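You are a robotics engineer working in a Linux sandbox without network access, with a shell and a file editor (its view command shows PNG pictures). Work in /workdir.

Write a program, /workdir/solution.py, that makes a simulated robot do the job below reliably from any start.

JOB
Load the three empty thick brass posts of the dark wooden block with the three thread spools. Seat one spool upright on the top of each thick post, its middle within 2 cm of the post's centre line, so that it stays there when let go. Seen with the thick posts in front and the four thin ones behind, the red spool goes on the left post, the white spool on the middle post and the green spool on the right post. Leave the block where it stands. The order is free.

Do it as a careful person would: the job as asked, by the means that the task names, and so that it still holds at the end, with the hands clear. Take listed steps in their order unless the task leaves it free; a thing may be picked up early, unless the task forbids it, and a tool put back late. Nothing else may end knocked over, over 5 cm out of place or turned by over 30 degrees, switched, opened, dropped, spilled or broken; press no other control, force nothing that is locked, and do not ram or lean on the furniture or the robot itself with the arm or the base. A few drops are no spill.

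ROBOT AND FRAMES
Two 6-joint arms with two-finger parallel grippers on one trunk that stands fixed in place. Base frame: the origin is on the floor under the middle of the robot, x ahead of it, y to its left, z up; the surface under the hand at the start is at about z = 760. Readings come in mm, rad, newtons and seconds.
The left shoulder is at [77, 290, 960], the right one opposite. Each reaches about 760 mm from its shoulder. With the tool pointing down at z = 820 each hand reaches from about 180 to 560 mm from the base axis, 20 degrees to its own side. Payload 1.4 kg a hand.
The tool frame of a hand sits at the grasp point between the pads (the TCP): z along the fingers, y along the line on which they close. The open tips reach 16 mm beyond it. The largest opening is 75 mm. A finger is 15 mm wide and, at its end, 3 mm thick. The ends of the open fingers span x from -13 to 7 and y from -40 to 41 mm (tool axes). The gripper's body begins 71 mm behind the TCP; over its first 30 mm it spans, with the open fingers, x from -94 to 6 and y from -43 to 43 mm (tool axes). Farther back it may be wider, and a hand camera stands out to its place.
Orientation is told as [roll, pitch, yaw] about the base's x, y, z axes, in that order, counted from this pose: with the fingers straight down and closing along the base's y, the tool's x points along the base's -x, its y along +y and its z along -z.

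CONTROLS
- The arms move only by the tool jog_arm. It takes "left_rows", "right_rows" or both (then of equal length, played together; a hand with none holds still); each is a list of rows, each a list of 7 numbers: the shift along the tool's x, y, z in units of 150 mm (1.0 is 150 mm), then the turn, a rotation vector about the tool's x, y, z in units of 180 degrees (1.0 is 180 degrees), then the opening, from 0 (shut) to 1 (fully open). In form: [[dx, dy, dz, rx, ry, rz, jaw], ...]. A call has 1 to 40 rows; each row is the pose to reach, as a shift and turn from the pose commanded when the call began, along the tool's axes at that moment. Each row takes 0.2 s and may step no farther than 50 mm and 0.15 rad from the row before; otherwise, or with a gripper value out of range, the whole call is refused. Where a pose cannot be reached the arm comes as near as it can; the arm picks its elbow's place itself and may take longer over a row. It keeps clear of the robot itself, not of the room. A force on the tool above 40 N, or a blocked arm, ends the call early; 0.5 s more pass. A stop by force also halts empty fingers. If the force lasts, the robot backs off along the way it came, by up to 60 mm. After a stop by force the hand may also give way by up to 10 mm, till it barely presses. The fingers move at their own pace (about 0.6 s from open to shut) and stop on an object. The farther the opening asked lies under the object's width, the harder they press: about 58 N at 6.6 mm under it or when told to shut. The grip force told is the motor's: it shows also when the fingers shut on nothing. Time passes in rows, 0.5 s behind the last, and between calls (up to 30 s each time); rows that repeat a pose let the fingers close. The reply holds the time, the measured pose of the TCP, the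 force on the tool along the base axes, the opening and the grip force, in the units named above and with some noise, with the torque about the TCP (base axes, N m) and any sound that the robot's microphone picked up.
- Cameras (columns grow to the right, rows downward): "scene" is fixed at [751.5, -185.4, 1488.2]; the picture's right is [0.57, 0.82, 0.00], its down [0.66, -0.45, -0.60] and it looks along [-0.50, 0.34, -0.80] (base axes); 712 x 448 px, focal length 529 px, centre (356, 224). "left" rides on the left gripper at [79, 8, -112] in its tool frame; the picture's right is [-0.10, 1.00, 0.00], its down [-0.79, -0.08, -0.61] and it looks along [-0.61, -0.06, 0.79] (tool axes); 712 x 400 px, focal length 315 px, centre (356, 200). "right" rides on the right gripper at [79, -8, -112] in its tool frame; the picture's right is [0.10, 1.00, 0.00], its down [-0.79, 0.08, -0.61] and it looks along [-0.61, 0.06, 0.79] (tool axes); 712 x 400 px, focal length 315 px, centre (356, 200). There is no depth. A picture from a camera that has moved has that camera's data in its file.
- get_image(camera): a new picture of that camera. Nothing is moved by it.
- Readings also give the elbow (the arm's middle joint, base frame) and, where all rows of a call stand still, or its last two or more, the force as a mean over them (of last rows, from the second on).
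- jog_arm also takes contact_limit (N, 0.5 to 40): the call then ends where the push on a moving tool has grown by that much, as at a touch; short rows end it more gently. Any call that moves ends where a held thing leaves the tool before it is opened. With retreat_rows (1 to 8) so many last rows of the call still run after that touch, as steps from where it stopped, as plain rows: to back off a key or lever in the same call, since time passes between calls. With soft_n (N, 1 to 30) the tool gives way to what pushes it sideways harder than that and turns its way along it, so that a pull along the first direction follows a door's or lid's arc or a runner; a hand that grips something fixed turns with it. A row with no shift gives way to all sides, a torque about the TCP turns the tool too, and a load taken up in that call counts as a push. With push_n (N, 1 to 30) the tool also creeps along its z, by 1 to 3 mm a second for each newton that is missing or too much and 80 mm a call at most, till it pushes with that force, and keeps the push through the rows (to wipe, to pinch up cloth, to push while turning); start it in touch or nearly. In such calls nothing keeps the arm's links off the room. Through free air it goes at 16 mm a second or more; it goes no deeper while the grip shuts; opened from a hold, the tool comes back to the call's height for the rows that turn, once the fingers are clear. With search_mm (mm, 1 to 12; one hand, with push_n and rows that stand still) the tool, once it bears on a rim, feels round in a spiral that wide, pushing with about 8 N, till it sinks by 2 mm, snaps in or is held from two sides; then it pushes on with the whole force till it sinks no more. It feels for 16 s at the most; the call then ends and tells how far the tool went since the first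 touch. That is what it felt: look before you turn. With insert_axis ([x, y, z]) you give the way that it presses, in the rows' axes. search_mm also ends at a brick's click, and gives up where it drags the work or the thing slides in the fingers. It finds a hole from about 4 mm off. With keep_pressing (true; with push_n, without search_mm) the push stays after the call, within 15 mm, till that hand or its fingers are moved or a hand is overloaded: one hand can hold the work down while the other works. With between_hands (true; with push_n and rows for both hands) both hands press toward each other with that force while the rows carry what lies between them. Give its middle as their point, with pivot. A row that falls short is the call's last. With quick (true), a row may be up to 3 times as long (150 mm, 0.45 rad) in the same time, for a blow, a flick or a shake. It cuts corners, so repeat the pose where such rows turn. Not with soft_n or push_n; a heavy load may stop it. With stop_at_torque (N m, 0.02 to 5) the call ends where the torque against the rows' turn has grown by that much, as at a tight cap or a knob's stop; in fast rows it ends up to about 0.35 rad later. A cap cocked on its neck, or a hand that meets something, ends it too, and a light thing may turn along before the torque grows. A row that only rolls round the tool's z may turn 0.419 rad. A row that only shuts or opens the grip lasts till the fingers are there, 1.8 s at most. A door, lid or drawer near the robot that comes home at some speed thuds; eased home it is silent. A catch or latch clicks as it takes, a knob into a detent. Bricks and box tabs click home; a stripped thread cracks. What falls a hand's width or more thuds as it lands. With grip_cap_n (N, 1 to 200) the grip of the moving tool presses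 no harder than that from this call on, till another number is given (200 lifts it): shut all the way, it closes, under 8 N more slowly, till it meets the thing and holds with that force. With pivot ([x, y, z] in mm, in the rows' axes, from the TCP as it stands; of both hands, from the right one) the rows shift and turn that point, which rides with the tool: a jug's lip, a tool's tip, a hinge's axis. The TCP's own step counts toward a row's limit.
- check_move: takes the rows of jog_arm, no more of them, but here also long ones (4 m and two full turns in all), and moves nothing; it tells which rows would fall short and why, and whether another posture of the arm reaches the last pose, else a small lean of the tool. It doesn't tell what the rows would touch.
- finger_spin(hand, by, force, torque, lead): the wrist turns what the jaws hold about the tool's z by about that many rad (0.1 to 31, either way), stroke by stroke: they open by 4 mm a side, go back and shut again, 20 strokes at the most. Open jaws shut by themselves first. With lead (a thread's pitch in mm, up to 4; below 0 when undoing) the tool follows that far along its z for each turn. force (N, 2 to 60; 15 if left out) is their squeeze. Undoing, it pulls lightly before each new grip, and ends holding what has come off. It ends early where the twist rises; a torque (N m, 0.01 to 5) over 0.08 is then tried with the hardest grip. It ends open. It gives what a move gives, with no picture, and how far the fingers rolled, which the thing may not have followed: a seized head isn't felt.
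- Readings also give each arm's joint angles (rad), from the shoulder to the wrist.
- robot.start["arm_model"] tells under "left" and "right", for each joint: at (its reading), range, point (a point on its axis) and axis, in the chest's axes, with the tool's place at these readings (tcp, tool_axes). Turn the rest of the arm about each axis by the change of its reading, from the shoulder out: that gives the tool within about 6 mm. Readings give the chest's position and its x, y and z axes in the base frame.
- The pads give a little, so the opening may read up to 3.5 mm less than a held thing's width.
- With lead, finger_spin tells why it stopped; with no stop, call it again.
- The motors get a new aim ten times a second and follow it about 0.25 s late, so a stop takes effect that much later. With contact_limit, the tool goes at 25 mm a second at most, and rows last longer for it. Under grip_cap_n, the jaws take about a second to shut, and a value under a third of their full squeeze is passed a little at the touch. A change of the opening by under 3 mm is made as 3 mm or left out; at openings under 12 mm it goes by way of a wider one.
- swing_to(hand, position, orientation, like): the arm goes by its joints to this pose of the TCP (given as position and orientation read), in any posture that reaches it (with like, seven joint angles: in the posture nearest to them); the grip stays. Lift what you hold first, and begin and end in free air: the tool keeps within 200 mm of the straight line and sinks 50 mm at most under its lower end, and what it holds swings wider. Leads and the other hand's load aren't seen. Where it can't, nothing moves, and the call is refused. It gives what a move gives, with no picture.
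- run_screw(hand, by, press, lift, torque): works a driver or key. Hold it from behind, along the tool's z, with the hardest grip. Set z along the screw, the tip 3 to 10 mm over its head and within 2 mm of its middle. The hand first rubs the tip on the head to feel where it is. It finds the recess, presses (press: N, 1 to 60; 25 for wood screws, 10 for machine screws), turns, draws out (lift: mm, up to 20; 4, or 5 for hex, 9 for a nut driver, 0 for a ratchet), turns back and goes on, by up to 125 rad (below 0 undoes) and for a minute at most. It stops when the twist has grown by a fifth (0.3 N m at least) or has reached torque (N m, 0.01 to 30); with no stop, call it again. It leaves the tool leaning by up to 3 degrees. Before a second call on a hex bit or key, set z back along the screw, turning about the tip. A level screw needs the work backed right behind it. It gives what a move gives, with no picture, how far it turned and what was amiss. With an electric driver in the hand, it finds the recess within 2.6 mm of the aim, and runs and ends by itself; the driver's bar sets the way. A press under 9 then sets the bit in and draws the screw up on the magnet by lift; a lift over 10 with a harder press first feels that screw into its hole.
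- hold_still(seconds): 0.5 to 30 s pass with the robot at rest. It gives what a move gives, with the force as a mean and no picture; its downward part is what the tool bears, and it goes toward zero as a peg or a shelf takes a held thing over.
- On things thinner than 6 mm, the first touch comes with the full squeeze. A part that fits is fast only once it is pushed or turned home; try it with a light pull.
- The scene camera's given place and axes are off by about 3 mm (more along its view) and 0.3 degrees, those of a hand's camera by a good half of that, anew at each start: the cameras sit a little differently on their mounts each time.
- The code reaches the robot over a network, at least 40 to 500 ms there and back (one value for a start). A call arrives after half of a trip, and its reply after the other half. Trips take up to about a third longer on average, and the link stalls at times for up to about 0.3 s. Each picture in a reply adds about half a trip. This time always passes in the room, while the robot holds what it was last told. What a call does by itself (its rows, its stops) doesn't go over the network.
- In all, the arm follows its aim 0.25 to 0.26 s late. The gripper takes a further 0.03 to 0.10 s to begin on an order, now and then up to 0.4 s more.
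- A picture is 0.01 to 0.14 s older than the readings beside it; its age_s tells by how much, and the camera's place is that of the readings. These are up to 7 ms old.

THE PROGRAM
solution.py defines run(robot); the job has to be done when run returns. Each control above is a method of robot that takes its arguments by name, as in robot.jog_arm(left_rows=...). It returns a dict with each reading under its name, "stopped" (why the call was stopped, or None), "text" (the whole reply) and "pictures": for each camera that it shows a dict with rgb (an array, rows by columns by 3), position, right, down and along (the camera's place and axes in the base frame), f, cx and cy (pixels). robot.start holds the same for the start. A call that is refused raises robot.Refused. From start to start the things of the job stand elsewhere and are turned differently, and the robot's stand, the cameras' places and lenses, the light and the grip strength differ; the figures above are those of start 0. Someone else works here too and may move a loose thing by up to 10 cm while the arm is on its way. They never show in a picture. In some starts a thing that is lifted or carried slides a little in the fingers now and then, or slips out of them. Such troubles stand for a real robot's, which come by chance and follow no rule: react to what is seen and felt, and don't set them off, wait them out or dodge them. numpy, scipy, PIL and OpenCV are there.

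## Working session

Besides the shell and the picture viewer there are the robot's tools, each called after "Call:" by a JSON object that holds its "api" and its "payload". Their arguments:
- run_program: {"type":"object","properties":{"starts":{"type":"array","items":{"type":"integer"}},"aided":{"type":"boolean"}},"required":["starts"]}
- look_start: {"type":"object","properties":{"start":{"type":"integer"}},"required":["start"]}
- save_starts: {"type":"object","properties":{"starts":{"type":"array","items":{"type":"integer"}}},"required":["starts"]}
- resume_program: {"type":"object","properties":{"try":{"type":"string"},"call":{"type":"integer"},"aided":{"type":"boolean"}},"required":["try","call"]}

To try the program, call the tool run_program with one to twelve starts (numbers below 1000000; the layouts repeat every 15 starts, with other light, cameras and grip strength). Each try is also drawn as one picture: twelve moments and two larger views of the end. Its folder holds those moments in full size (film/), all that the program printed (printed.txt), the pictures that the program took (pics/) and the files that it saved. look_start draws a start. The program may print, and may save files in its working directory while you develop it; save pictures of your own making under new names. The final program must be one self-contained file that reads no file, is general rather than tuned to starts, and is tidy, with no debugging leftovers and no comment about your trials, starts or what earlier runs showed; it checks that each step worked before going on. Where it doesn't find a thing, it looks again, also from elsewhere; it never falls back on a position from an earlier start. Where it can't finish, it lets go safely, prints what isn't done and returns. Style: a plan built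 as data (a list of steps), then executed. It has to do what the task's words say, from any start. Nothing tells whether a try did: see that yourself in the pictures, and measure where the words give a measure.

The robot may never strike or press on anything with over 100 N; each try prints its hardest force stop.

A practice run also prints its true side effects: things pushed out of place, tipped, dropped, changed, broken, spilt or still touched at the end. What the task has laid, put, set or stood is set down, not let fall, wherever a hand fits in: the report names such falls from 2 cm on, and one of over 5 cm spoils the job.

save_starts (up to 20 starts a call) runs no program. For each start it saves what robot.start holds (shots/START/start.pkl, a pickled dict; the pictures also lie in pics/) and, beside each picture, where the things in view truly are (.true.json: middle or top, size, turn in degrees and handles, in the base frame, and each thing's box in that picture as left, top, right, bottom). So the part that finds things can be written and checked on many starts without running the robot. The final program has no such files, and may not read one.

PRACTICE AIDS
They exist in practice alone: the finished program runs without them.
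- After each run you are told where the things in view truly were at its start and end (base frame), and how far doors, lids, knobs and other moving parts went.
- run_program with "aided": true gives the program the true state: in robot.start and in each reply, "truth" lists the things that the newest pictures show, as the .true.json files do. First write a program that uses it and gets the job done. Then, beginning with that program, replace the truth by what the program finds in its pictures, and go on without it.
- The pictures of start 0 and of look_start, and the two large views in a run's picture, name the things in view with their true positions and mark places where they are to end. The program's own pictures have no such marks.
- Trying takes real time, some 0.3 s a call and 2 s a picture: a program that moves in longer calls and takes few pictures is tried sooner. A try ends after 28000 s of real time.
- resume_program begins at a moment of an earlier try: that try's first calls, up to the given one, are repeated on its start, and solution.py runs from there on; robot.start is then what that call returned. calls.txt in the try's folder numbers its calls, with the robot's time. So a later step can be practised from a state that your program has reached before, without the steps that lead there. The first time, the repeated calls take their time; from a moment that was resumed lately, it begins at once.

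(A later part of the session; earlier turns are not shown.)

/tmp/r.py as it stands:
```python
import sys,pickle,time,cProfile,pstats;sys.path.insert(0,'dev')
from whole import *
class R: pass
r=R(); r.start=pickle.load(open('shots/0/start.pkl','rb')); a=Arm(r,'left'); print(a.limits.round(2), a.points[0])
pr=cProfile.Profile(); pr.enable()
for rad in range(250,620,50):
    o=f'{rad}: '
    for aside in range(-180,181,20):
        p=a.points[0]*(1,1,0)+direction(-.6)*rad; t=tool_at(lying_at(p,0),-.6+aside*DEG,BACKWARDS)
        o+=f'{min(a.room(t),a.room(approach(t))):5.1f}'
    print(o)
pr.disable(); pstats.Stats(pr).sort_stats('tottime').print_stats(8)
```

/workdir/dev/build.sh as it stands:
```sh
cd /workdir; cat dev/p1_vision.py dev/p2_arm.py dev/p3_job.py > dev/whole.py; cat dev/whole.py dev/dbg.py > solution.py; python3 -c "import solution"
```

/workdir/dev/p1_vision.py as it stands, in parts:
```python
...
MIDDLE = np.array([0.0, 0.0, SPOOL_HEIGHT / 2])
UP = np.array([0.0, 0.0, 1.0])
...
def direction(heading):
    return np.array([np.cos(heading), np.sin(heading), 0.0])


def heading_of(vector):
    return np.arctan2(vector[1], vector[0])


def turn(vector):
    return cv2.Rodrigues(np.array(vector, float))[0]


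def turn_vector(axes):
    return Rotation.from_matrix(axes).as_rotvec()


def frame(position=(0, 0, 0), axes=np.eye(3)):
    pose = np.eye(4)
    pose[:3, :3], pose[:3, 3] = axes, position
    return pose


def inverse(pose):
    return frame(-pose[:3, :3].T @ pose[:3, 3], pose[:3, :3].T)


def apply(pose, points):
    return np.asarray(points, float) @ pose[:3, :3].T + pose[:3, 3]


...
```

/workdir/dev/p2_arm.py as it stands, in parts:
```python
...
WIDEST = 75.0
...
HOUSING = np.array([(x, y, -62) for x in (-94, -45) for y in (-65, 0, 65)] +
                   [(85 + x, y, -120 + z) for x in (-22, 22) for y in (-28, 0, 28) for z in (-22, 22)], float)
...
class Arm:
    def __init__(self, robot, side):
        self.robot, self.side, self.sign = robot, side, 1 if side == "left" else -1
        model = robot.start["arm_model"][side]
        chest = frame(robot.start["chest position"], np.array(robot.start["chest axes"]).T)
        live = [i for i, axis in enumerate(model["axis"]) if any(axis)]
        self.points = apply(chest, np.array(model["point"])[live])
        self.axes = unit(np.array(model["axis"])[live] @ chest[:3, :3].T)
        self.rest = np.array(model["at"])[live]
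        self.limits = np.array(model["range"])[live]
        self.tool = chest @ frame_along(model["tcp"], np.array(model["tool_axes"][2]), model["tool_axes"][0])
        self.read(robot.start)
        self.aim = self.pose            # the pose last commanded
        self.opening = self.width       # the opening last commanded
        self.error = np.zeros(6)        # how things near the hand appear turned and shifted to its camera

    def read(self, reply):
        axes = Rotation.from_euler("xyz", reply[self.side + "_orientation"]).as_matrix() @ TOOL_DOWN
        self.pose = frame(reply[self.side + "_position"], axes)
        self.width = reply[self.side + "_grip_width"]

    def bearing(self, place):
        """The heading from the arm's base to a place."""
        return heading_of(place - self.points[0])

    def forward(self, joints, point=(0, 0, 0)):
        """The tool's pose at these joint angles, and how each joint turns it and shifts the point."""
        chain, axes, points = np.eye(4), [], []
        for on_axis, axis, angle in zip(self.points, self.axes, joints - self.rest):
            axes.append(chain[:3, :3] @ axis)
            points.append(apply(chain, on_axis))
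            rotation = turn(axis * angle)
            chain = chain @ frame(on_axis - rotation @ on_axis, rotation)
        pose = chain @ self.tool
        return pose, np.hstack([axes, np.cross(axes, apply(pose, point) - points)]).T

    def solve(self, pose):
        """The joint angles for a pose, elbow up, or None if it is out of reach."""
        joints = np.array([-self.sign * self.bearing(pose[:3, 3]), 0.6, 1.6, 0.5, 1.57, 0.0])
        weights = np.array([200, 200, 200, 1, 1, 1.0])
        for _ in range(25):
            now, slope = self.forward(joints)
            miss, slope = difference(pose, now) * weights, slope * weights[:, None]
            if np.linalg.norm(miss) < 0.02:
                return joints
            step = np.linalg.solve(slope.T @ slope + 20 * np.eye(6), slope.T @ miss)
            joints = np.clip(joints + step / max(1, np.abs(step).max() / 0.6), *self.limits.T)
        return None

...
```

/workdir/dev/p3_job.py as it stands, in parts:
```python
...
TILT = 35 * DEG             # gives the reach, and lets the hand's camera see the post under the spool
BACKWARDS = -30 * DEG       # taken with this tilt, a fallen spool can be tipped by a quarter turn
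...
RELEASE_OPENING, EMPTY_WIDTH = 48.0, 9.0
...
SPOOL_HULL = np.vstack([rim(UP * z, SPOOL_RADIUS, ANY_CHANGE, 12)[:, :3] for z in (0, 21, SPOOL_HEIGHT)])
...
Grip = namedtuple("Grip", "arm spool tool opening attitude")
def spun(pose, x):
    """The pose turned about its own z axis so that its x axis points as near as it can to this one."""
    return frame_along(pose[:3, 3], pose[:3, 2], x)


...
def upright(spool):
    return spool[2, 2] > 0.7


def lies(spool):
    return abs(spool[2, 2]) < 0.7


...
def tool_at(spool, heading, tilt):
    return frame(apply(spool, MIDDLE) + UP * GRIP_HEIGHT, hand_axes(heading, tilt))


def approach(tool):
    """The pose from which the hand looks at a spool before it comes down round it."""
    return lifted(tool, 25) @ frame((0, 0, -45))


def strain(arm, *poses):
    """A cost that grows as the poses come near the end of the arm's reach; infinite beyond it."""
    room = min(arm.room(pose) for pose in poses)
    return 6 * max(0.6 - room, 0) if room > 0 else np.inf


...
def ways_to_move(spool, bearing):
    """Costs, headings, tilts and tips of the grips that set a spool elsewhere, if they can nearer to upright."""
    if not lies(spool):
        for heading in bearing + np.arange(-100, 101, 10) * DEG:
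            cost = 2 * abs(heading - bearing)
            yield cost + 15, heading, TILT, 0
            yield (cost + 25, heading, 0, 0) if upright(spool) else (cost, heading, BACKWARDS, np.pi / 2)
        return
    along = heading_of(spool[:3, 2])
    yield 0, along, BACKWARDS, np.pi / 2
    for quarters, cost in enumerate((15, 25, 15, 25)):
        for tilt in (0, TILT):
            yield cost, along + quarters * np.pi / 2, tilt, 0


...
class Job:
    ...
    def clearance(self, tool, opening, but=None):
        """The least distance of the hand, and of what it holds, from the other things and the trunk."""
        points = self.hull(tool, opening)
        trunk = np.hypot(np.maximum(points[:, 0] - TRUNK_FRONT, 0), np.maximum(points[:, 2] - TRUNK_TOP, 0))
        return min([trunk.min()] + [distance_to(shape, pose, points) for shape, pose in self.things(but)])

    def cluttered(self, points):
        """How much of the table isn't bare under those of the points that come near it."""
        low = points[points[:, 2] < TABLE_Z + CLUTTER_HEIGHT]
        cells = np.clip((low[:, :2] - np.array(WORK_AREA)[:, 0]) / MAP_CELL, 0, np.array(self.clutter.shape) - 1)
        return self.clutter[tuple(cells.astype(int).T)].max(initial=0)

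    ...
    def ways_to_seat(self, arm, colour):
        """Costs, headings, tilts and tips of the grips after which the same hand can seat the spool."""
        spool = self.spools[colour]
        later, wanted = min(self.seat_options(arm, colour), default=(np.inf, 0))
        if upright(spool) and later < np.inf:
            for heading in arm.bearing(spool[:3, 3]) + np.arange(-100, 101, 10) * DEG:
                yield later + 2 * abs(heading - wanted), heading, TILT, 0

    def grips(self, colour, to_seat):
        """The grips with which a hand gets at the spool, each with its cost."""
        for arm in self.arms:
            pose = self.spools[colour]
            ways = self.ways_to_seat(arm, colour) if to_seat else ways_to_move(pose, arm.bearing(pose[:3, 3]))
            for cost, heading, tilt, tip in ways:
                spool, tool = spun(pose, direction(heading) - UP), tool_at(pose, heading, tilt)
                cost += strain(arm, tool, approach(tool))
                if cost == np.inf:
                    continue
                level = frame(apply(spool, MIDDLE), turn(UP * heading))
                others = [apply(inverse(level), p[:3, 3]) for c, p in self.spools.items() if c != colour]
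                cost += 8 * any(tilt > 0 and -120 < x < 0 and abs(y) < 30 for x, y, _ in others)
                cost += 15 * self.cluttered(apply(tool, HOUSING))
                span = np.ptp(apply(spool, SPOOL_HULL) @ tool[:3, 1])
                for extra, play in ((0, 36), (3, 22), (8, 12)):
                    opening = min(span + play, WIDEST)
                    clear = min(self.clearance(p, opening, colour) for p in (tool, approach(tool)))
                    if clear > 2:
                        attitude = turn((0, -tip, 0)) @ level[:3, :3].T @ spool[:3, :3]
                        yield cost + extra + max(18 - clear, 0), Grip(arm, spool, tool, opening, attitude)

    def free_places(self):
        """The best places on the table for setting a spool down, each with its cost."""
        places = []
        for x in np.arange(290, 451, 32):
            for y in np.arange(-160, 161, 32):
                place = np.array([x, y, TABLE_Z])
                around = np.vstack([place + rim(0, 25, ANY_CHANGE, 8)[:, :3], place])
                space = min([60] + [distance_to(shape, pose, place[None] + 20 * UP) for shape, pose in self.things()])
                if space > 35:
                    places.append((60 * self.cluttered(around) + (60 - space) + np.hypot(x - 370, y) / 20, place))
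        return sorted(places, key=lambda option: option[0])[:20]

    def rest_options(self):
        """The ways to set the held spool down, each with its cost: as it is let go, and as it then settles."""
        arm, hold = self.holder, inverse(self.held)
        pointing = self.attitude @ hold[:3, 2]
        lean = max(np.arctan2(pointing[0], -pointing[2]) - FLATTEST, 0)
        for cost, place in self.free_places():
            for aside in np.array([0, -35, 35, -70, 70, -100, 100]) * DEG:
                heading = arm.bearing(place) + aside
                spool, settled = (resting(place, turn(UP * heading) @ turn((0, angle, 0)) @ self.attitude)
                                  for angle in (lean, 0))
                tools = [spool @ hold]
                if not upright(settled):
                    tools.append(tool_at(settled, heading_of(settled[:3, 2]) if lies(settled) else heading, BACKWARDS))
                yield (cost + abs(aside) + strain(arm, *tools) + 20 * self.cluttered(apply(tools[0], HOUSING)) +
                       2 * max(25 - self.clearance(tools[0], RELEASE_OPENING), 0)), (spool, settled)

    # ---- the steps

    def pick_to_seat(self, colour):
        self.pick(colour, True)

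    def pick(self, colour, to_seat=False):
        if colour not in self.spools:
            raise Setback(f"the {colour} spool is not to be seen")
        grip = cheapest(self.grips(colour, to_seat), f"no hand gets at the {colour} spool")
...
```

```bash
cd /workdir; python3 - <<'E'
p=open('/workdir/dev/p1_vision.py').read()
p=p.replace("    return Rotation.from_matrix(axes).as_rotvec()","    return cv2.Rodrigues(np.array(axes, float))[0][:, 0]")
open('/workdir/dev/p1_vision.py','w').write(p)
p=open('/workdir/dev/p2_arm.py').read()
p=p.replace("""        self.rest = np.array""","""        self.crossing = np.cross(np.eye(3), self.axes[:, None])     # each axis' cross product as a matrix
        self.rest = np.array""")
p=p.replace("""        for on_axis, axis, angle in zip(self.points, self.axes, joints - self.rest):
            axes.append(chain[:3, :3] @ axis)
            points.append(apply(chain, on_axis))
            rotation = turn(axis * angle)
""","""        angles = (joints - self.rest)[:, None, None]
        rotations = np.eye(3) + np.sin(angles) * self.crossing + (1 - np.cos(angles)) * self.crossing @ self.crossing
        for on_axis, axis, rotation in zip(self.points, self.axes, rotations):
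            axes.append(chain[:3, :3] @ axis)
            points.append(apply(chain, on_axis))
""")
p=p.replace("""            joints = np.clip(joints + step / max(1, np.abs(step).max() / 0.6), *self.limits.T)
        return None""","""            joints, before = np.clip(joints + step / max(1, np.abs(step).max() / 0.6), *self.limits.T), joints
            if np.abs(joints - before).max() < 1e-3 and np.linalg.norm(miss) > 3:
                break
        return None""")
open('/workdir/dev/p2_arm.py','w').write(p)
p=open('/workdir/dev/p3_job.py').read()
a=p.index("    def grips(self, colour, to_seat):"); b=p.index("    def free_places")
p=p[:a]+'''    def rate_grip(self, arm, colour, pose, heading, tilt, tip=0):
        """A grip on a spool with this pose, and its cost: infinite if the hand doesn't get there."""
        spool, tool = spun(pose, direction(heading) - UP), tool_at(pose, heading, tilt)
        cost = strain(arm, tool, approach(tool))
        if cost == np.inf:
            return cost, None
        level = frame(apply(spool, MIDDLE), turn(UP * heading))
        others = [apply(inverse(level), p[:3, 3]) for c, p in self.spools.items() if c != colour]
        cost += 8 * any(tilt > 0 and -120 < x < 0 and abs(y) < 30 for x, y, _ in others)    # they hide it
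        cost += 15 * self.cluttered(apply(tool, HOUSING))
        span, openings = np.ptp(apply(spool, SPOOL_HULL) @ tool[:3, 1]), []
        for extra, play in ((0, 36), (3, 22), (8, 12)):
            opening = min(span + play, WIDEST)
            clear = min(self.clearance(p, opening, colour) for p in (tool, approach(tool)))
            openings.append((extra + max(18 - clear, 0) if clear > 2 else np.inf, opening))
        extra, opening = min(openings)
        return cost + extra, Grip(arm, spool, tool, opening, turn((0, -tip, 0)) @ level[:3, :3].T @ spool[:3, :3])

    def grips(self, colour, to_seat):
        """The grips with which a hand gets at the spool, each with its cost."""
        spool = self.spools[colour]
        for arm in self.arms:
            ways = self.ways_to_seat(arm, colour) if to_seat else ways_to_move(spool, arm.bearing(spool[:3, 3]))
            for extra, *way in ways:
                cost, grip = self.rate_grip(arm, colour, spool, *way)
                if cost < np.inf:
                    yield cost + extra, grip

'''+p[b:]
a=p.index("                tools = [spool @ hold]"); b=p.index("    # ---- the steps")
p=p[:a]+'''                tool, later = spool @ hold, 0
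                if not upright(settled):
                    along = heading_of(settled[:3, 2]) if lies(settled) else heading
                    later = min(self.rate_grip(arm, self.held_colour, settled, along, BACKWARDS)[0], 100)
                crowding = 2 * max(25 - self.clearance(tool, RELEASE_OPENING), 0) + 20 * self.cluttered(apply(tool, HOUSING))
                yield cost + later + crowding + abs(aside) + strain(arm, tool), (spool, settled)

'''+p[b:]
p=p.replace('''            cost = 2 * abs(heading - bearing)
            yield cost + 15, heading, TILT, 0
            yield (cost + 25, heading, 0, 0) if upright(spool) else (cost, heading, BACKWARDS, np.pi / 2)
''','''            cost = 50 + 2 * abs(heading - bearing)
            yield cost, heading, TILT, 0
            yield (cost + 10, heading, 0, 0) if upright(spool) else (0, heading, BACKWARDS, np.pi / 2)
''').replace("enumerate((15, 25, 15, 25))","enumerate((50, 60, 50, 60))")
open('/workdir/dev/p3_job.py','w').write(p)
E
sh dev/build.sh; python3 /tmp/r.py | cut -c1-150 | sed -n 7,18p;  timeout 400 python3 -u dev/t_plan.py 0 24
```

```text
250:  -1.0 -1.0 -0.1  0.4  0.6  0.5  0.3  0.2  0.1  0.1  0.1  0.2  0.3  0.5  0.6  0.4 -0.1 -1.0 -1.0
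300:  -1.0 -1.0 -1.0  0.3  0.7  0.4  0.2  0.1 -0.1 -1.0 -0.1  0.1  0.2  0.4  0.7  0.3 -1.0 -1.0 -1.0
350:  -1.0 -1.0 -1.0  0.2  0.6  0.3  0.1 -1.0 -1.0 -1.0 -1.0 -1.0  0.1  0.3  0.6  0.2 -1.0 -1.0 -1.0
400:  -1.0 -1.0 -1.0  0.2  0.5  0.2 -1.0 -1.0 -1.0 -1.0 -1.0 -1.0 -1.0  0.2  0.5  0.2 -1.0 -1.0 -1.0
450:  -1.0 -1.0 -1.0  0.1  0.4 -0.0 -1.0 -1.0 -1.0 -1.0 -1.0 -1.0 -1.0 -0.0  0.4  0.1 -1.0 -1.0 -1.0
500:  -1.0 -1.0 -1.0  0.1  0.2 -1.0 -1.0 -1.0 -1.0 -1.0 -1.0 -1.0 -1.0 -1.0  0.2  0.1 -1.0 -1.0 -1.0
550:  -1.0 -1.0 -1.0  0.1 -1.0 -1.0 -1.0 -1.0 -1.0 -1.0 -1.0 -1.0 -1.0 -1.0 -1.0  0.1 -1.0 -1.0 -1.0
600:  -1.0 -1.0 -1.0 -1.0 -1.0 -1.0 -1.0 -1.0 -1.0 -1.0 -1.0 -1.0 -1.0 -1.0 -1.0 -1.0 -1.0 -1.0 -1.0
         960913 function calls in 1.905 seconds

   Ordered by: internal time
   List reduced from 92 to 8 due to restriction <8>
12 [ 383. -198.] rel[-119. -110.] INV: r tilt30 o63->[322. -96.]L107 cam49; r tilt30 o63->[290.   0.]U cam54; OK 6s
9 [457. -62.] rel[-45.  26.] L82: r tilt0 o75->[322. -64.]L97 cam132; r tilt30 o63->[322.   0.]U cam54; OK 6s
8 [ 446. -157.] rel[ -56. -119.] L128: r tilt30 o49->[290.  32.]U cam54; OK 2s
14 [ 486. -116.] rel[-66. -78.] L130: r tilt30 o63->[354. -32.]U cam54; OK 2s
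1 [ 401. -151.] rel[-101. -113.] L-135: r tilt35 o63->[290. -96.]L-68 cam66; r tilt30 o63->[322. -32.]U cam54; OK 4s
4 [376. -10.] rel[-76.  28.] INV: l tilt30 o63->[290. 160.]L-101 cam49; l tilt30 o63->[354. -64.]U cam54; OK 4s
12 [431. -52.] rel[-71.  36.] L67: l tilt30 o49->[418.  64.]U cam54; OK 2s
14 [418.  15.] rel[-134.   53.] L9: l tilt0 o75->[322.  96.]L52 cam132; l tilt30 o63->[322. -32.]U cam54; OK 6s
6 [404.  16.] rel[-48. 104.] L-51: r tilt30 o63->[354. 128.]U cam54; OK 2s
7 [339.  35.] rel[-113.   23.] L-58: r tilt35 o63->[290. -96.]L-68 cam66; r tilt30 o63->[ 354. -128.]U cam54; OK 4s
4 [328.  -8.] rel[-124.   30.] INV: r tilt30 o63->[322. -64.]L112 cam49; r tilt30 o63->[290. -32.]U cam54; OK 7s
13 [493. -51.] rel[-59. -63.] L135: r tilt30 o49->[354.   0.]U cam54; OK 4s
10 [ 369. -100.] rel[-133.  -12.] L106: l tilt35 o63->[290.  64.]L64 cam66; l tilt30 o63->[290.   0.]U cam54; OK 7s
5 [ 358. -111.] rel[-144.  -23.] L-108: l tilt35 o63->[322. 128.]L-103 cam66; l tilt30 o63->[322.   0.]U cam54; OK 7s
9 [386. -47.] rel[-116.   41.] INV: l tilt30 o63->[322.  32.]L-115 cam49; l tilt30 o63->[322.   0.]U cam54; OK 7s
8 [ 394. -133.] rel[-108.  -95.] INV: r tilt30 o39->[ 290. -128.]L71 cam49; r tilt30 o63->[290.  32.]U cam54; OK 9s
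6 [416.  20.] rel[-36. 108.] L-14: l tilt35 o75->[386.  32.]L85 cam66; l tilt30 o63->[386.  96.]U cam54; OK 8s
6 [359. -81.] rel[-93.   7.] L102: r tilt0 o75->[ 354. -160.]L115 cam132; r tilt30 o63->[354. 128.]U cam54; OK 7s
4 [384.  66.] rel[-68. 104.] L-138: l tilt0 o75->[354. -32.]L-173 cam132; l tilt30 o63->[354. -64.]U cam54; OK 5s
11 [509. 124.] rel[-43. 112.] INV: l tilt30 o63->[386.  96.]L-102 cam49; l tilt30 o63->[354.   0.]U cam54; OK 10s
1 [ 462. -122.] rel[-40. -84.] INV: r tilt30 o63->[ 322. -128.]L103 cam49; r tilt30 o63->[322. -32.]U cam54; OK 9s
14 [497. -43.] rel[-55.  -5.] INV: r tilt30 o39->[ 354. -160.]L95 cam49; r tilt30 o63->[354. -32.]U cam54; OK 10s
2 [383.  21.] rel[-119.    9.] INV: l tilt30 o63->[322. 128.]L-103 cam49; l tilt30 o63->[354. -32.]U cam54; OK 9s
13 [407.  68.] rel[-145.   56.] L41: l tilt30 o49->[354.   0.]U cam54; OK 4s
```

Call:
{"api": "run_program", "payload": {"starts": [2,8,4,7], "aided": true}}

```text
start 2: the program ran to its end; ended at 145 s after 35 calls; force stops 0; side effects: thread spool tipped; thread spool was dropped, not set down; picture: runs/013_start2/film.png
truly, at the start (base frame, mm): thread spool middle [400.0, 90.0, 781.0], turned 110.0 degrees; stick pin stand middle [502.0, 12.0, 780.0], turned -90.0 degrees; thread spool middle [404.0, 28.0, 781.0], turned 46.0 degrees; thread spool middle [381.0, -113.0, 781.0], turned -79.0 degrees; spray bottle trigger middle [432.0, 558.0, 985.0], turned to -0.0 degrees (shut 0.0, open 20.0); sponge middle [400.0, 450.0, 776.0]; spray bottle middle [450.0, 590.0, 895.0], turned 60.0 degrees; glass bead middle [512.0, -133.0, 768.0], turned -90.0 degrees; glass bead middle [514.0, -120.0, 770.0], turned 11.0 degrees; glass bead middle [513.0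, -102.0, 768.0], turned -90.0 degrees; glass bead middle [523.0, -110.0, 770.0], turned 69.0 degrees; glass bead middle [527.0, -152.0, 770.0], turned -55.0 degrees; bead dish middle [525.0, -125.0, 770.0], turned -90.0 degrees; glass bead middle [531.0, -139.0, 768.0], turned -90.0 degrees; glass bead middle [531.0, -98.0, 768.0], turned -90.0 degrees; glass bead middle [534.0, -117.0, 768.0], turned -90.0 degrees
truly, at the end (base frame, mm): thread spool middle [399.0, 91.0, 781.0], turned 111.0 degrees; stick pin stand middle [502.0, 12.0, 780.0], turned -90.0 degrees; thread spool middle [226.0, -241.0, 774.0], turned -126.0 degrees; thread spool middle [381.0, -113.0, 781.0], turned -79.0 degrees; sponge middle [400.0, 450.0, 776.0]; spray bottle trigger middle [432.0, 558.0, 985.0], turned to -0.0 degrees (shut 0.0, open 20.0); rubber stamp middle [495.0, 221.0, 774.0], turned -87.0 degrees; tassel chain middle [507.0, -356.0, 764.0], turned to 0.0 degrees (shut 0.0, open 75.0); tassel chain middle [511.0, -347.0, 764.0], turned to 0.0 degrees (shut 0.0, open 75.0); tassel chain middle [505.0, -376.0, 764.0], turned to 0.0 degrees (shut 0.0, open 75.0); tassel chain middle [509.0, -365.0, 764.0], turned to 0.0 degrees (shut 0.0, open 75.0); rubber stamp middle [499.0, 173.0, 774.0], turned -98.0 degrees; tassel chain middle [507.0, -385.0, 764.0], turned to 0.0 degrees (shut 0.0, open 75.0); tassel chain middle [508.0, -395.0, 764.0], turned to 0.0 degrees (shut 0.0, open 75.0); tassel chain middle [505.0, -404.0, 764.0], turned to 0.0 degrees (shut 0.0, open 75.0); tassel chain middle [526.0, -357.0, 764.0], turned to 0.0 degrees (shut 0.0, open 75.0)
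truly, parts that move: spray bottle trigger turns from 0 (shut) to 20 (open) degrees: -0 at the start, -0 to -0 on the way, -0 at the end; tassel chain turns from 0 (shut) to 75 (open) degrees: 0 at the start, 0 to 0 on the way, 0 at the end; tassel chain turns from 0 (shut) to 75 (open) degrees: 0 at the start, 0 to 0 on the way, 0 at the end; tassel chain turns from 0 (shut) to 75 (open) degrees: 0 at the start, 0 to 0 on the way, 0 at the end; tassel chain turns from 0 (shut) to 75 (open) degrees: 0 at the start, 0 to 0 on the way, 0 at the end; tassel chain turns from 0 (shut) to 75 (open) degrees: 0 at the start, 0 to 0 on the way, 0 at the end; tassel chain turns from 0 (shut) to 75 (open) degrees: 0 at the start, 0 to 0 on the way, 0 at the end; tassel chain turns from 0 (shut) to 75 (open) degrees: 0 at the start, 0 to 0 on the way, 0 at the end
Setback: the white spool slipped out.
Setback: no hand gets a look at the white spool's ends.
Setback: no hand gets a look at the white spool's ends.
Setback: no hand gets a look at the white spool's ends.
Setback: no hand gets a look at the white spool's ends.
Setback: no hand gets a look at the white spool's ends.
Setback: no hand gets a look at the white spool's ends.
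Setback: no hand gets a look at the white spool's ends.
Setback: no hand gets a look at the white spool's ends.
Setback: no hand gets a look at the white spool's ends.
Setback: no hand gets a look at the white spool's ends.
Setback: no hand gets a look at the white spool's ends.
Setback: no hand gets a look at the white spool's ends.
Setback: no hand gets a look at the white spool's ends.
Setback: no hand gets a look at the white spool's ends.
Not seated: red, white, green.

start 8: the program ran to its end; ended at 233 s after 76 calls; force stops 0; side effects: thread spool tipped; thread spool was dropped, not set down; picture: runs/013_start8/film.png
truly, at the start (base frame, mm): thread spool middle [387.0, 52.0, 781.0], turned 111.0 degrees; stick pin stand middle [502.0, -38.0, 780.0], turned -90.0 degrees; thread spool middle [387.0, -68.0, 781.0], turned 10.0 degrees; thread spool middle [362.0, -161.0, 781.0], turned 179.0 degrees; sponge middle [400.0, 400.0, 776.0]; spray bottle middle [450.0, 540.0, 895.0], turned 60.0 degrees; glass bead middle [514.0, -170.0, 770.0], turned 11.0 degrees; glass bead middle [513.0, -152.0, 768.0], turned -90.0 degrees; glass bead middle [512.0, -183.0, 768.0], turned -90.0 degrees; glass bead middle [523.0, -160.0, 770.0], turned 69.0 degrees; bead dish middle [525.0, -175.0, 770.0], turned -90.0 degrees; glass bead middle [527.0, -202.0, 770.0], turned -55.0 degrees; glass bead middle [531.0, -148.0, 768.0], turned -90.0 degrees; glass bead middle [531.0, -189.0, 768.0], turned -90.0 degrees; glass bead middle [534.0, -167.0, 768.0], turned -90.0 degrees; glass bead middle [542.0, -154.0, 768.0], turned -90.0 degrees
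truly, at the end (base frame, mm): thread spool middle [387.0, 52.0, 781.0], turned 111.0 degrees; stick pin stand middle [502.0, -38.0, 780.0], turned -90.0 degrees; thread spool middle [281.0, -23.0, 774.0], turned 53.0 degrees; thread spool middle [362.0, -161.0, 781.0], turned 179.0 degrees; sponge middle [400.0, 400.0, 776.0]; spray bottle trigger middle [432.0, 508.0, 985.0], turned to -0.0 degrees (shut 0.0, open 20.0); rubber stamp middle [495.0, 171.0, 774.0], turned -87.0 degrees; spray bottle middle [450.0, 540.0, 895.0], turned 60.0 degrees; glass bead middle [512.0, -183.0, 768.0], turned -90.0 degrees; tassel chain middle [511.0, -397.0, 764.0], turned to 0.0 degrees (shut 0.0, open 75.0); tassel chain middle [507.0, -406.0, 764.0], turned to 0.0 degrees (shut 0.0, open 75.0); glass bead middle [514.0, -170.0, 770.0], turned 11.0 degrees; glass bead middle [527.0, -202.0, 770.0], turned -55.0 degrees; tassel chain middle [509.0, -415.0, 764.0], turned to 0.0 degrees (shut 0.0, open 75.0); tassel chain middle [505.0, -426.0, 764.0], turned to 0.0 degrees (shut 0.0, open 75.0); card blank middle [538.0, -295.0, 760.0], turned -88.0 degrees
truly, parts that move: tassel chain turns from 0 (shut) to 75 (open) degrees: 0 at the start, 0 to 0 on the way, 0 at the end; tassel chain turns from 0 (shut) to 75 (open) degrees: 0 at the start, 0 to 0 on the way, 0 at the end; tassel chain turns from 0 (shut) to 75 (open) degrees: 0 at the start, 0 to 0 on the way, 0 at the end; tassel chain turns from 0 (shut) to 75 (open) degrees: 0 at the start, 0 to 0 on the way, 0 at the end; tassel chain turns from 0 (shut) to 75 (open) degrees: 0 at the start, 0 to 0 on the way, 0 at the end; tassel chain turns from 0 (shut) to 75 (open) degrees: 0 at the start, 0 to 0 on the way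, 0 at the end; tassel chain turns from 0 (shut) to 75 (open) degrees: 0 at the start, 0 to 0 on the way, 0 at the end; tassel chain turns from 0 (shut) to 75 (open) degrees: 0 at the start, 0 to 0 on the way, 0 at the end
Setback: the white spool is no longer where it was.
Setback: the white spool slipped out.
Setback: the white spool is no longer where it was.
Setback: the white spool is no longer where it was.
Setback: the white spool is no longer where it was.
Setback: the white spool is no longer where it was.
Setback: the white spool is no longer where it was.
Setback: the white spool is no longer where it was.
Setback: the white spool is no longer where it was.
Setback: the white spool is no longer where it was.
Setback: the white spool is no longer where it was.
Setback: the white spool is no longer where it was.
Setback: the white spool is no longer where it was.
Setback: the white spool is no longer where it was.
Setback: the white spool is no longer where it was.
Not seated: red, white, green.

start 4: the program ran to its end; ended at 169 s after 116 calls; force stops 0; side effects: none; picture: runs/013_start4/film.png
truly, at the start (base frame, mm): thread spool middle [363.0, 82.0, 781.0], turned -103.0 degrees; stick pin stand middle [452.0, -38.0, 780.0], turned -90.0 degrees; thread spool middle [350.0, 8.0, 781.0], turned 105.0 degrees; thread spool middle [353.0, -142.0, 781.0], turned -96.0 degrees; rubber stamp middle [445.0, 75.0, 774.0], turned -84.0 degrees; rubber stamp middle [449.0, 123.0, 774.0], turned -98.0 degrees; rubber stamp middle [445.0, 171.0, 774.0], turned -87.0 degrees; glass bead middle [463.0, -152.0, 768.0], turned -90.0 degrees; glass bead middle [464.0, -170.0, 770.0], turned 11.0 degrees; glass bead middle [462.0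, -183.0, 768.0], turned -90.0 degrees; glass bead middle [473.0, -160.0, 770.0], turned 69.0 degrees; glass bead middle [481.0, -148.0, 768.0], turned -90.0 degrees; bead dish middle [475.0, -175.0, 770.0], turned -90.0 degrees; glass bead middle [484.0, -167.0, 768.0], turned -90.0 degrees; glass bead middle [477.0, -202.0, 770.0], turned -55.0 degrees; glass bead middle [481.0, -189.0, 768.0], turned -90.0 degrees
truly, at the end (base frame, mm): thread spool middle [440.0, 4.0, 817.0], turned -99.0 degrees; stick pin stand middle [452.0, -38.0, 780.0], turned -90.0 degrees; thread spool middle [441.0, -39.0, 817.0], turned 64.0 degrees; thread spool middle [441.0, -81.0, 817.0], turned -86.0 degrees; spray bottle trigger middle [382.0, 508.0, 985.0], turned to -0.0 degrees (shut 0.0, open 20.0); sponge middle [350.0, 400.0, 776.0]; rubber stamp middle [445.0, 171.0, 774.0], turned -87.0 degrees; glass bead middle [462.0, -183.0, 768.0], turned -90.0 degrees; tassel chain middle [461.0, -397.0, 764.0], turned to 0.0 degrees (shut 0.0, open 75.0); tassel chain middle [457.0, -406.0, 764.0], turned to 0.0 degrees (shut 0.0, open 75.0); glass bead middle [477.0, -202.0, 770.0], turned -55.0 degrees; card blank middle [488.0, -295.0, 760.0], turned -88.0 degrees; glass bead middle [464.0, -170.0, 770.0], turned 11.0 degrees; tassel chain middle [459.0, -415.0, 764.0], turned to 0.0 degrees (shut 0.0, open 75.0); spray bottle middle [400.0, 540.0, 895.0], turned 60.0 degrees; tassel chain middle [455.0, -426.0, 764.0], turned to 0.0 degrees (shut 0.0, open 75.0)
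truly, parts that move: tassel chain turns from 0 (shut) to 75 (open) degrees: 0 at the start, 0 to 0 on the way, 0 at the end; tassel chain turns from 0 (shut) to 75 (open) degrees: 0 at the start, 0 to 0 on the way, 0 at the end; tassel chain turns from 0 (shut) to 75 (open) degrees: 0 at the start, 0 to 0 on the way, 0 at the end; tassel chain turns from 0 (shut) to 75 (open) degrees: 0 at the start, 0 to 0 on the way, 0 at the end; tassel chain turns from 0 (shut) to 75 (open) degrees: 0 at the start, 0 to 0 on the way, 0 at the end; spray bottle trigger turns from 0 (shut) to 20 (open) degrees: -0 at the start, -0 to -0 on the way, -0 at the end
Setback: the white spool is no longer where it was.
Setback: the red spool slipped out.
All three spools are seated.

start 7: the program ran to its end; ended at 413 s after 163 calls; force stops 0; side effects: thread spool tipped; thread spool is still touched; picture: runs/013_start7/film.png
truly, at the start (base frame, mm): thread spool middle [331.0, 91.0, 781.0], turned -115.0 degrees; stick pin stand middle [452.0, 12.0, 780.0], turned -90.0 degrees; thread spool middle [346.0, 23.0, 781.0], turned -78.0 degrees; thread spool middle [355.0, -54.0, 781.0], turned -150.0 degrees; glass bead middle [462.0, -133.0, 768.0], turned -90.0 degrees; glass bead middle [464.0, -120.0, 770.0], turned 11.0 degrees; glass bead middle [463.0, -102.0, 768.0], turned -90.0 degrees; glass bead middle [473.0, -110.0, 770.0], turned 69.0 degrees; glass bead middle [477.0, -152.0, 770.0], turned -55.0 degrees; bead dish middle [475.0, -125.0, 770.0], turned -90.0 degrees; glass bead middle [481.0, -139.0, 768.0], turned -90.0 degrees; glass bead middle [481.0, -98.0, 768.0], turned -90.0 degrees; rubber stamp middle [445.0, 125.0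, 774.0], turned -84.0 degrees; glass bead middle [484.0, -117.0, 768.0], turned -90.0 degrees; glass bead middle [494.0, -139.0, 770.0], turned 38.0 degrees; glass bead middle [492.0, -104.0, 768.0], turned -90.0 degrees
truly, at the end (base frame, mm): thread spool middle [341.0, 51.0, 804.0], turned -116.0 degrees; stick pin stand middle [452.0, 12.0, 780.0], turned -90.0 degrees; thread spool middle [441.0, 11.0, 817.0], turned -98.0 degrees; thread spool middle [355.0, -54.0, 781.0], turned -150.0 degrees; rubber stamp middle [445.0, 125.0, 774.0], turned -84.0 degrees; rubber stamp middle [449.0, 173.0, 774.0], turned -98.0 degrees; pin clutch middle [493.0, -4.0, 763.0], turned -90.0 degrees; pin clutch middle [489.0, -21.0, 763.0], turned -87.0 degrees; pin clutch middle [490.0, -42.0, 763.0], turned -81.0 degrees; flower charm middle [537.0, 52.0, 766.0], turned -61.0 degrees; glass bead middle [463.0, -102.0, 768.0], turned -90.0 degrees; rubber stamp middle [445.0, 221.0, 774.0], turned -87.0 degrees; glass bead middle [481.0, -98.0, 768.0], turned -90.0 degrees; leaf charm middle [544.0, 82.0, 765.0], turned -151.0 degrees; glass bead middle [473.0, -110.0, 770.0], turned 69.0 degrees; glass bead middle [464.0, -120.0, 770.0], turned 11.0 degrees
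truly, parts that move: tassel chain turns from 0 (shut) to 75 (open) degrees: 0 at the start, 0 to 0 on the way, 0 at the end; tassel chain turns from 0 (shut) to 75 (open) degrees: 0 at the start, 0 to 0 on the way, 0 at the end; tassel chain turns from 0 (shut) to 75 (open) degrees: 0 at the start, 0 to 0 on the way, 0 at the end; tassel chain turns from 0 (shut) to 75 (open) degrees: 0 at the start, 0 to 0 on the way, 0 at the end; tassel chain turns from 0 (shut) to 75 (open) degrees: 0 at the start, 0 to 0 on the way, 0 at the end; tassel chain turns from 0 (shut) to 75 (open) degrees: 0 at the start, 0 to 0 on the way, 0 at the end; tassel chain turns from 0 (shut) to 75 (open) degrees: 0 at the start, 0 to 0 on the way, 0 at the end; tassel chain turns from 0 (shut) to 75 (open) degrees: 0 at the start, 0 to 0 on the way, 0 at the end
Setback: the red spool slipped out.
Setback: the red spool is no longer where it was.
Setback: the right arm stopped: it fell short.
Setback: the right arm stopped: it fell short.
Setback: the right arm stopped: it fell short.
Setback: the right arm can't get there.
Setback: the right arm can't get there.
Setback: the right arm can't get there.
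Setback: the right arm can't get there.
Setback: the right arm can't get there.
Setback: the right arm can't get there.
Setback: the right arm can't get there.
Setback: the right arm can't get there.
Setback: the right arm can't get there.
Setback: the right arm can't get there.
Setback: the right arm can't get there.
Setback: the right arm can't get there.
Setback: the right arm can't get there.
Setback: the right arm can't get there.
Setback: the right arm can't get there.
Setback: the right arm can't get there.
Setback: the right arm can't get there.
Setback: the right arm can't get there.
Not seated: red, green.
```

```bash
cd /workdir; for s in 2 8; do echo == $s; grep -A7 SABOTAGE runs/013_start$s/notes.txt | cut -c1-220; done; echo == 7;  grep -A36 SABOTAGE runs/013_start7/notes.txt | cut -c1-220
```

```text
== 2
18 SABOTAGE row 3 of 5
>>> Setback: the white spool slipped out.
 21 t 35.5 survey la0.73 sg0.13 sr0.13 sw0.07 gr0.85 re0.83 wh0.88 [] green[ 384. -115.  781.] red[402.  88. 781.] white[ 230. -242.  774.]L142 block [504.4   9.3 760. ] T[226.0, -241.0, 774.0]t90
>>> Setback: no hand gets a look at the white spool's ends.
 22 t 35.5 survey la0.73 sg0.12 sr0.13 sw0.07 gr0.85 re0.83 wh0.88 [] green[ 384. -115.  781.] red[402.  88. 781.] white[ 230. -242.  774.]L142 block [504.4   9.3 759.9] T[226.0, -241.0, 774.0]t90
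>>> Setback: no hand gets a look at the white spool's ends.
 23 t 35.5 survey la0.74 sg0.12 sr0.13 sw0.07 gr0.85 re0.83 wh0.88 [] green[ 384. -115.  781.] red[402.  88. 781.] white[ 230. -242.  774.]L142 block [504.3   9.3 759.9] T[226.0, -241.0, 774.0]t90
>>> Setback: no hand gets a look at the white spool's ends.
== 8
21 SABOTAGE row 1 of 8
>>> Setback: the white spool slipped out.
 24 t 49.6 survey la0.8 sw0.1 sr0.1 sg0.13 wh0.53 re0.84 gr0.89 [] white[ 508. -329.  774.]L1 red[386.  54. 781.] green[ 360. -160.  781.] block [502.4 -37.6 760.3] T[281.0, -23.0, 774.0]t90
 26 t 61.0 near q0.29 white=white [0.99, 0.98, 0.98]
>>> Setback: the white spool is no longer where it was.
 28 t 64.1 survey la0.8 sw0.1 sr0.1 sg0.14 wh0.53 re0.84 gr0.88 [] white[ 508. -329.  774.]L0 red[386.  54. 781.] green[ 360. -160.  781.] block [502.5 -37.6 760.4] T[281.0, -23.0, 774.0]t90
 30 t 75.7 near q0.32 white=white [1.07, 1.08, 1.09]
>>> Setback: the white spool is no longer where it was.
== 7
46 SABOTAGE row 1 of 6
>>> Setback: the red spool slipped out.
 49 t 69.9 survey la0.69 sw0.89 sg0.2 sr0.23 gr0.87 re0.65 ['w'] green[352. -54. 781.] red[344. 137. 774.]L75 block [449.2  11.4 760.1] T[346.0, 136.0, 774.0]t90
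 51 t 79.9 near q0.71 red=None [1.51, 0.82, 0.99]
 51 t 79.9 inspect 0.97 [ 0.3  1.  -0. ] T[346.0, 136.0, 774.0]t90
 53 t 84.2 survey ho0.97 la0.7 sw0.89 sg0.21 sr0.23 gr0.86 re0.65 ['w'] green[352. -54. 781.] red[344. 137. 774.]L74 block [449.2  11.5 760.1] T[346.0, 136.0, 774.0]t90
 56 t 95.8 near q0.04 red=None None
>>> Setback: the red spool is no longer where it was.
 58 t101.8 survey la0.7 sw0.89 sg0.21 sr0.23 gr0.86 re0.5 ['w'] green[352. -54. 781.] block [449.2  11.4 760.1] T[341.0, 48.0, 774.0]t90
 59 t101.8 survey sr0.23 re0.5 ['w'] green[352. -54. 781.] block [449.2  11.4 760.1] T[341.0, 48.0, 774.0]t90
 62 t115.3 survey sr0.14 re0.5 ['w'] green[352. -54. 781.] block [449.2  11.4 760.1] T[341.0, 48.0, 774.0]t90
 65 t123.0 survey sr0.0 re0.5 ['w'] green[352. -54. 781.] block [449.2  11.4 760.1] T[341.0, 48.0, 774.0]t90
 68 t131.7 survey sr0.18 re0.5 ['w'] green[352. -54. 781.] block [449.2  11.4 760.1] T[341.0, 48.0, 774.0]t90
 71 t140.5 survey sr0.13 re0.5 ['w'] green[352. -54. 781.] block [449.2  11.4 760.1] T[341.0, 48.0, 774.0]t90
 74 t149.0 survey sr0.21 re0.5 ['w'] green[352. -54. 781.] block [449.2  11.4 760.1] T[341.0, 48.0, 774.0]t90
 77 t157.3 survey sr0.43 re0.5 ['w'] green[352. -54. 781.] block [449.2  11.4 760.1] T[341.0, 48.0, 774.0]t90
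 80 t163.3 survey sr0.15 re0.84 ['w'] green[352. -54. 781.] red[337.  47. 773.]L141 block [449.2  11.4 760.1] T[341.0, 48.0, 774.0]t90
 82 t169.5 near q0.81 red=red [0.87, 0.24, 0.22]
 82 t169.5 inspect 0.57 [-0.8  0.6 -0. ] T[341.0, 48.0, 774.0]t90
 84 t172.9 survey ho0.57 la0.7 sw0.88 sg0.2 sr0.22 gr0.87 re0.5 ['w'] green[352. -54. 781.] block [449.2  11.4 760.2] T[341.0, 48.0, 774.0]t90
 85 t172.9 survey sr0.23 re0.5 ['w'] green[352. -54. 781.] block [449.2  11.4 760.2] T[341.0, 48.0, 774.0]t90
 88 t186.6 survey sr0.19 re0.78 ['w'] green[352. -54. 781.] red[338.  49. 778.]L141 block [449.2  11.4 760.2] T[341.0, 48.0, 774.0]t90
>>> Setback: the right arm stopped: it fell short.
 91 t199.7 survey la0.7 sw0.89 sg0.2 sr0.23 gr0.86 re0.5 ['w'] green[352. -54. 781.] block [449.2  11.4 760.2] T[341.0, 48.0, 774.0]t90
 92 t199.7 survey sr0.22 re0.5 ['w'] green[352. -54. 781.] block [449.2  11.4 760.2] T[341.0, 48.0, 774.0]t90
 95 t212.5 survey sr0.18 re0.5 ['w'] green[352. -54. 781.] block [449.2  11.4 760.2] T[341.0, 48.0, 774.0]t90
 98 t220.3 survey sr0.0 re0.5 ['w'] green[352. -54. 781.] block [449.2  11.4 760.2] T[341.0, 48.0, 774.0]t90
101 t228.9 survey sr0.16 re0.5 ['w'] green[352. -54. 781.] block [449.2  11.4 760.2] T[341.0, 48.0, 774.0]t90
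104 t237.7 survey sr0.11 re0.5 ['w'] green[352. -54. 781.] block [449.2  11.4 760.2] T[341.0, 48.0, 774.0]t90
107 t245.5 survey sr0.21 re0.5 ['w'] green[352. -54. 781.] block [449.2  11.4 760.2] T[341.0, 48.0, 774.0]t90
110 t253.0 survey sr0.33 re0.5 ['w'] green[352. -54. 781.] block [449.2  11.4 760.2] T[341.0, 48.0, 774.0]t90
113 t259.1 survey sr0.17 re0.84 ['w'] green[352. -54. 781.] red[337.  47. 773.]L141 block [449.2  11.4 760.2] T[341.0, 48.0, 774.0]t90
>>> Setback: the right arm stopped: it fell short.
116 t272.2 survey la0.71 sw0.89 sg0.2 sr0.22 gr0.87 re0.5 ['w'] green[352. -54. 781.] block [449.1  11.4 760.2] T[341.0, 48.0, 774.0]t90
117 t272.2 survey sr0.22 re0.5 ['w'] green[352. -54. 781.] block [449.1  11.4 760.2] T[341.0, 48.0, 774.0]t90
120 t286.0 survey sr0.18 re0.8 ['w'] green[352. -54. 781.] red[338.  49. 778.]L141 block [449.1  11.4 760.2] T[341.0, 48.0, 774.0]t90
>>> Setback: the right arm stopped: it fell short.
```

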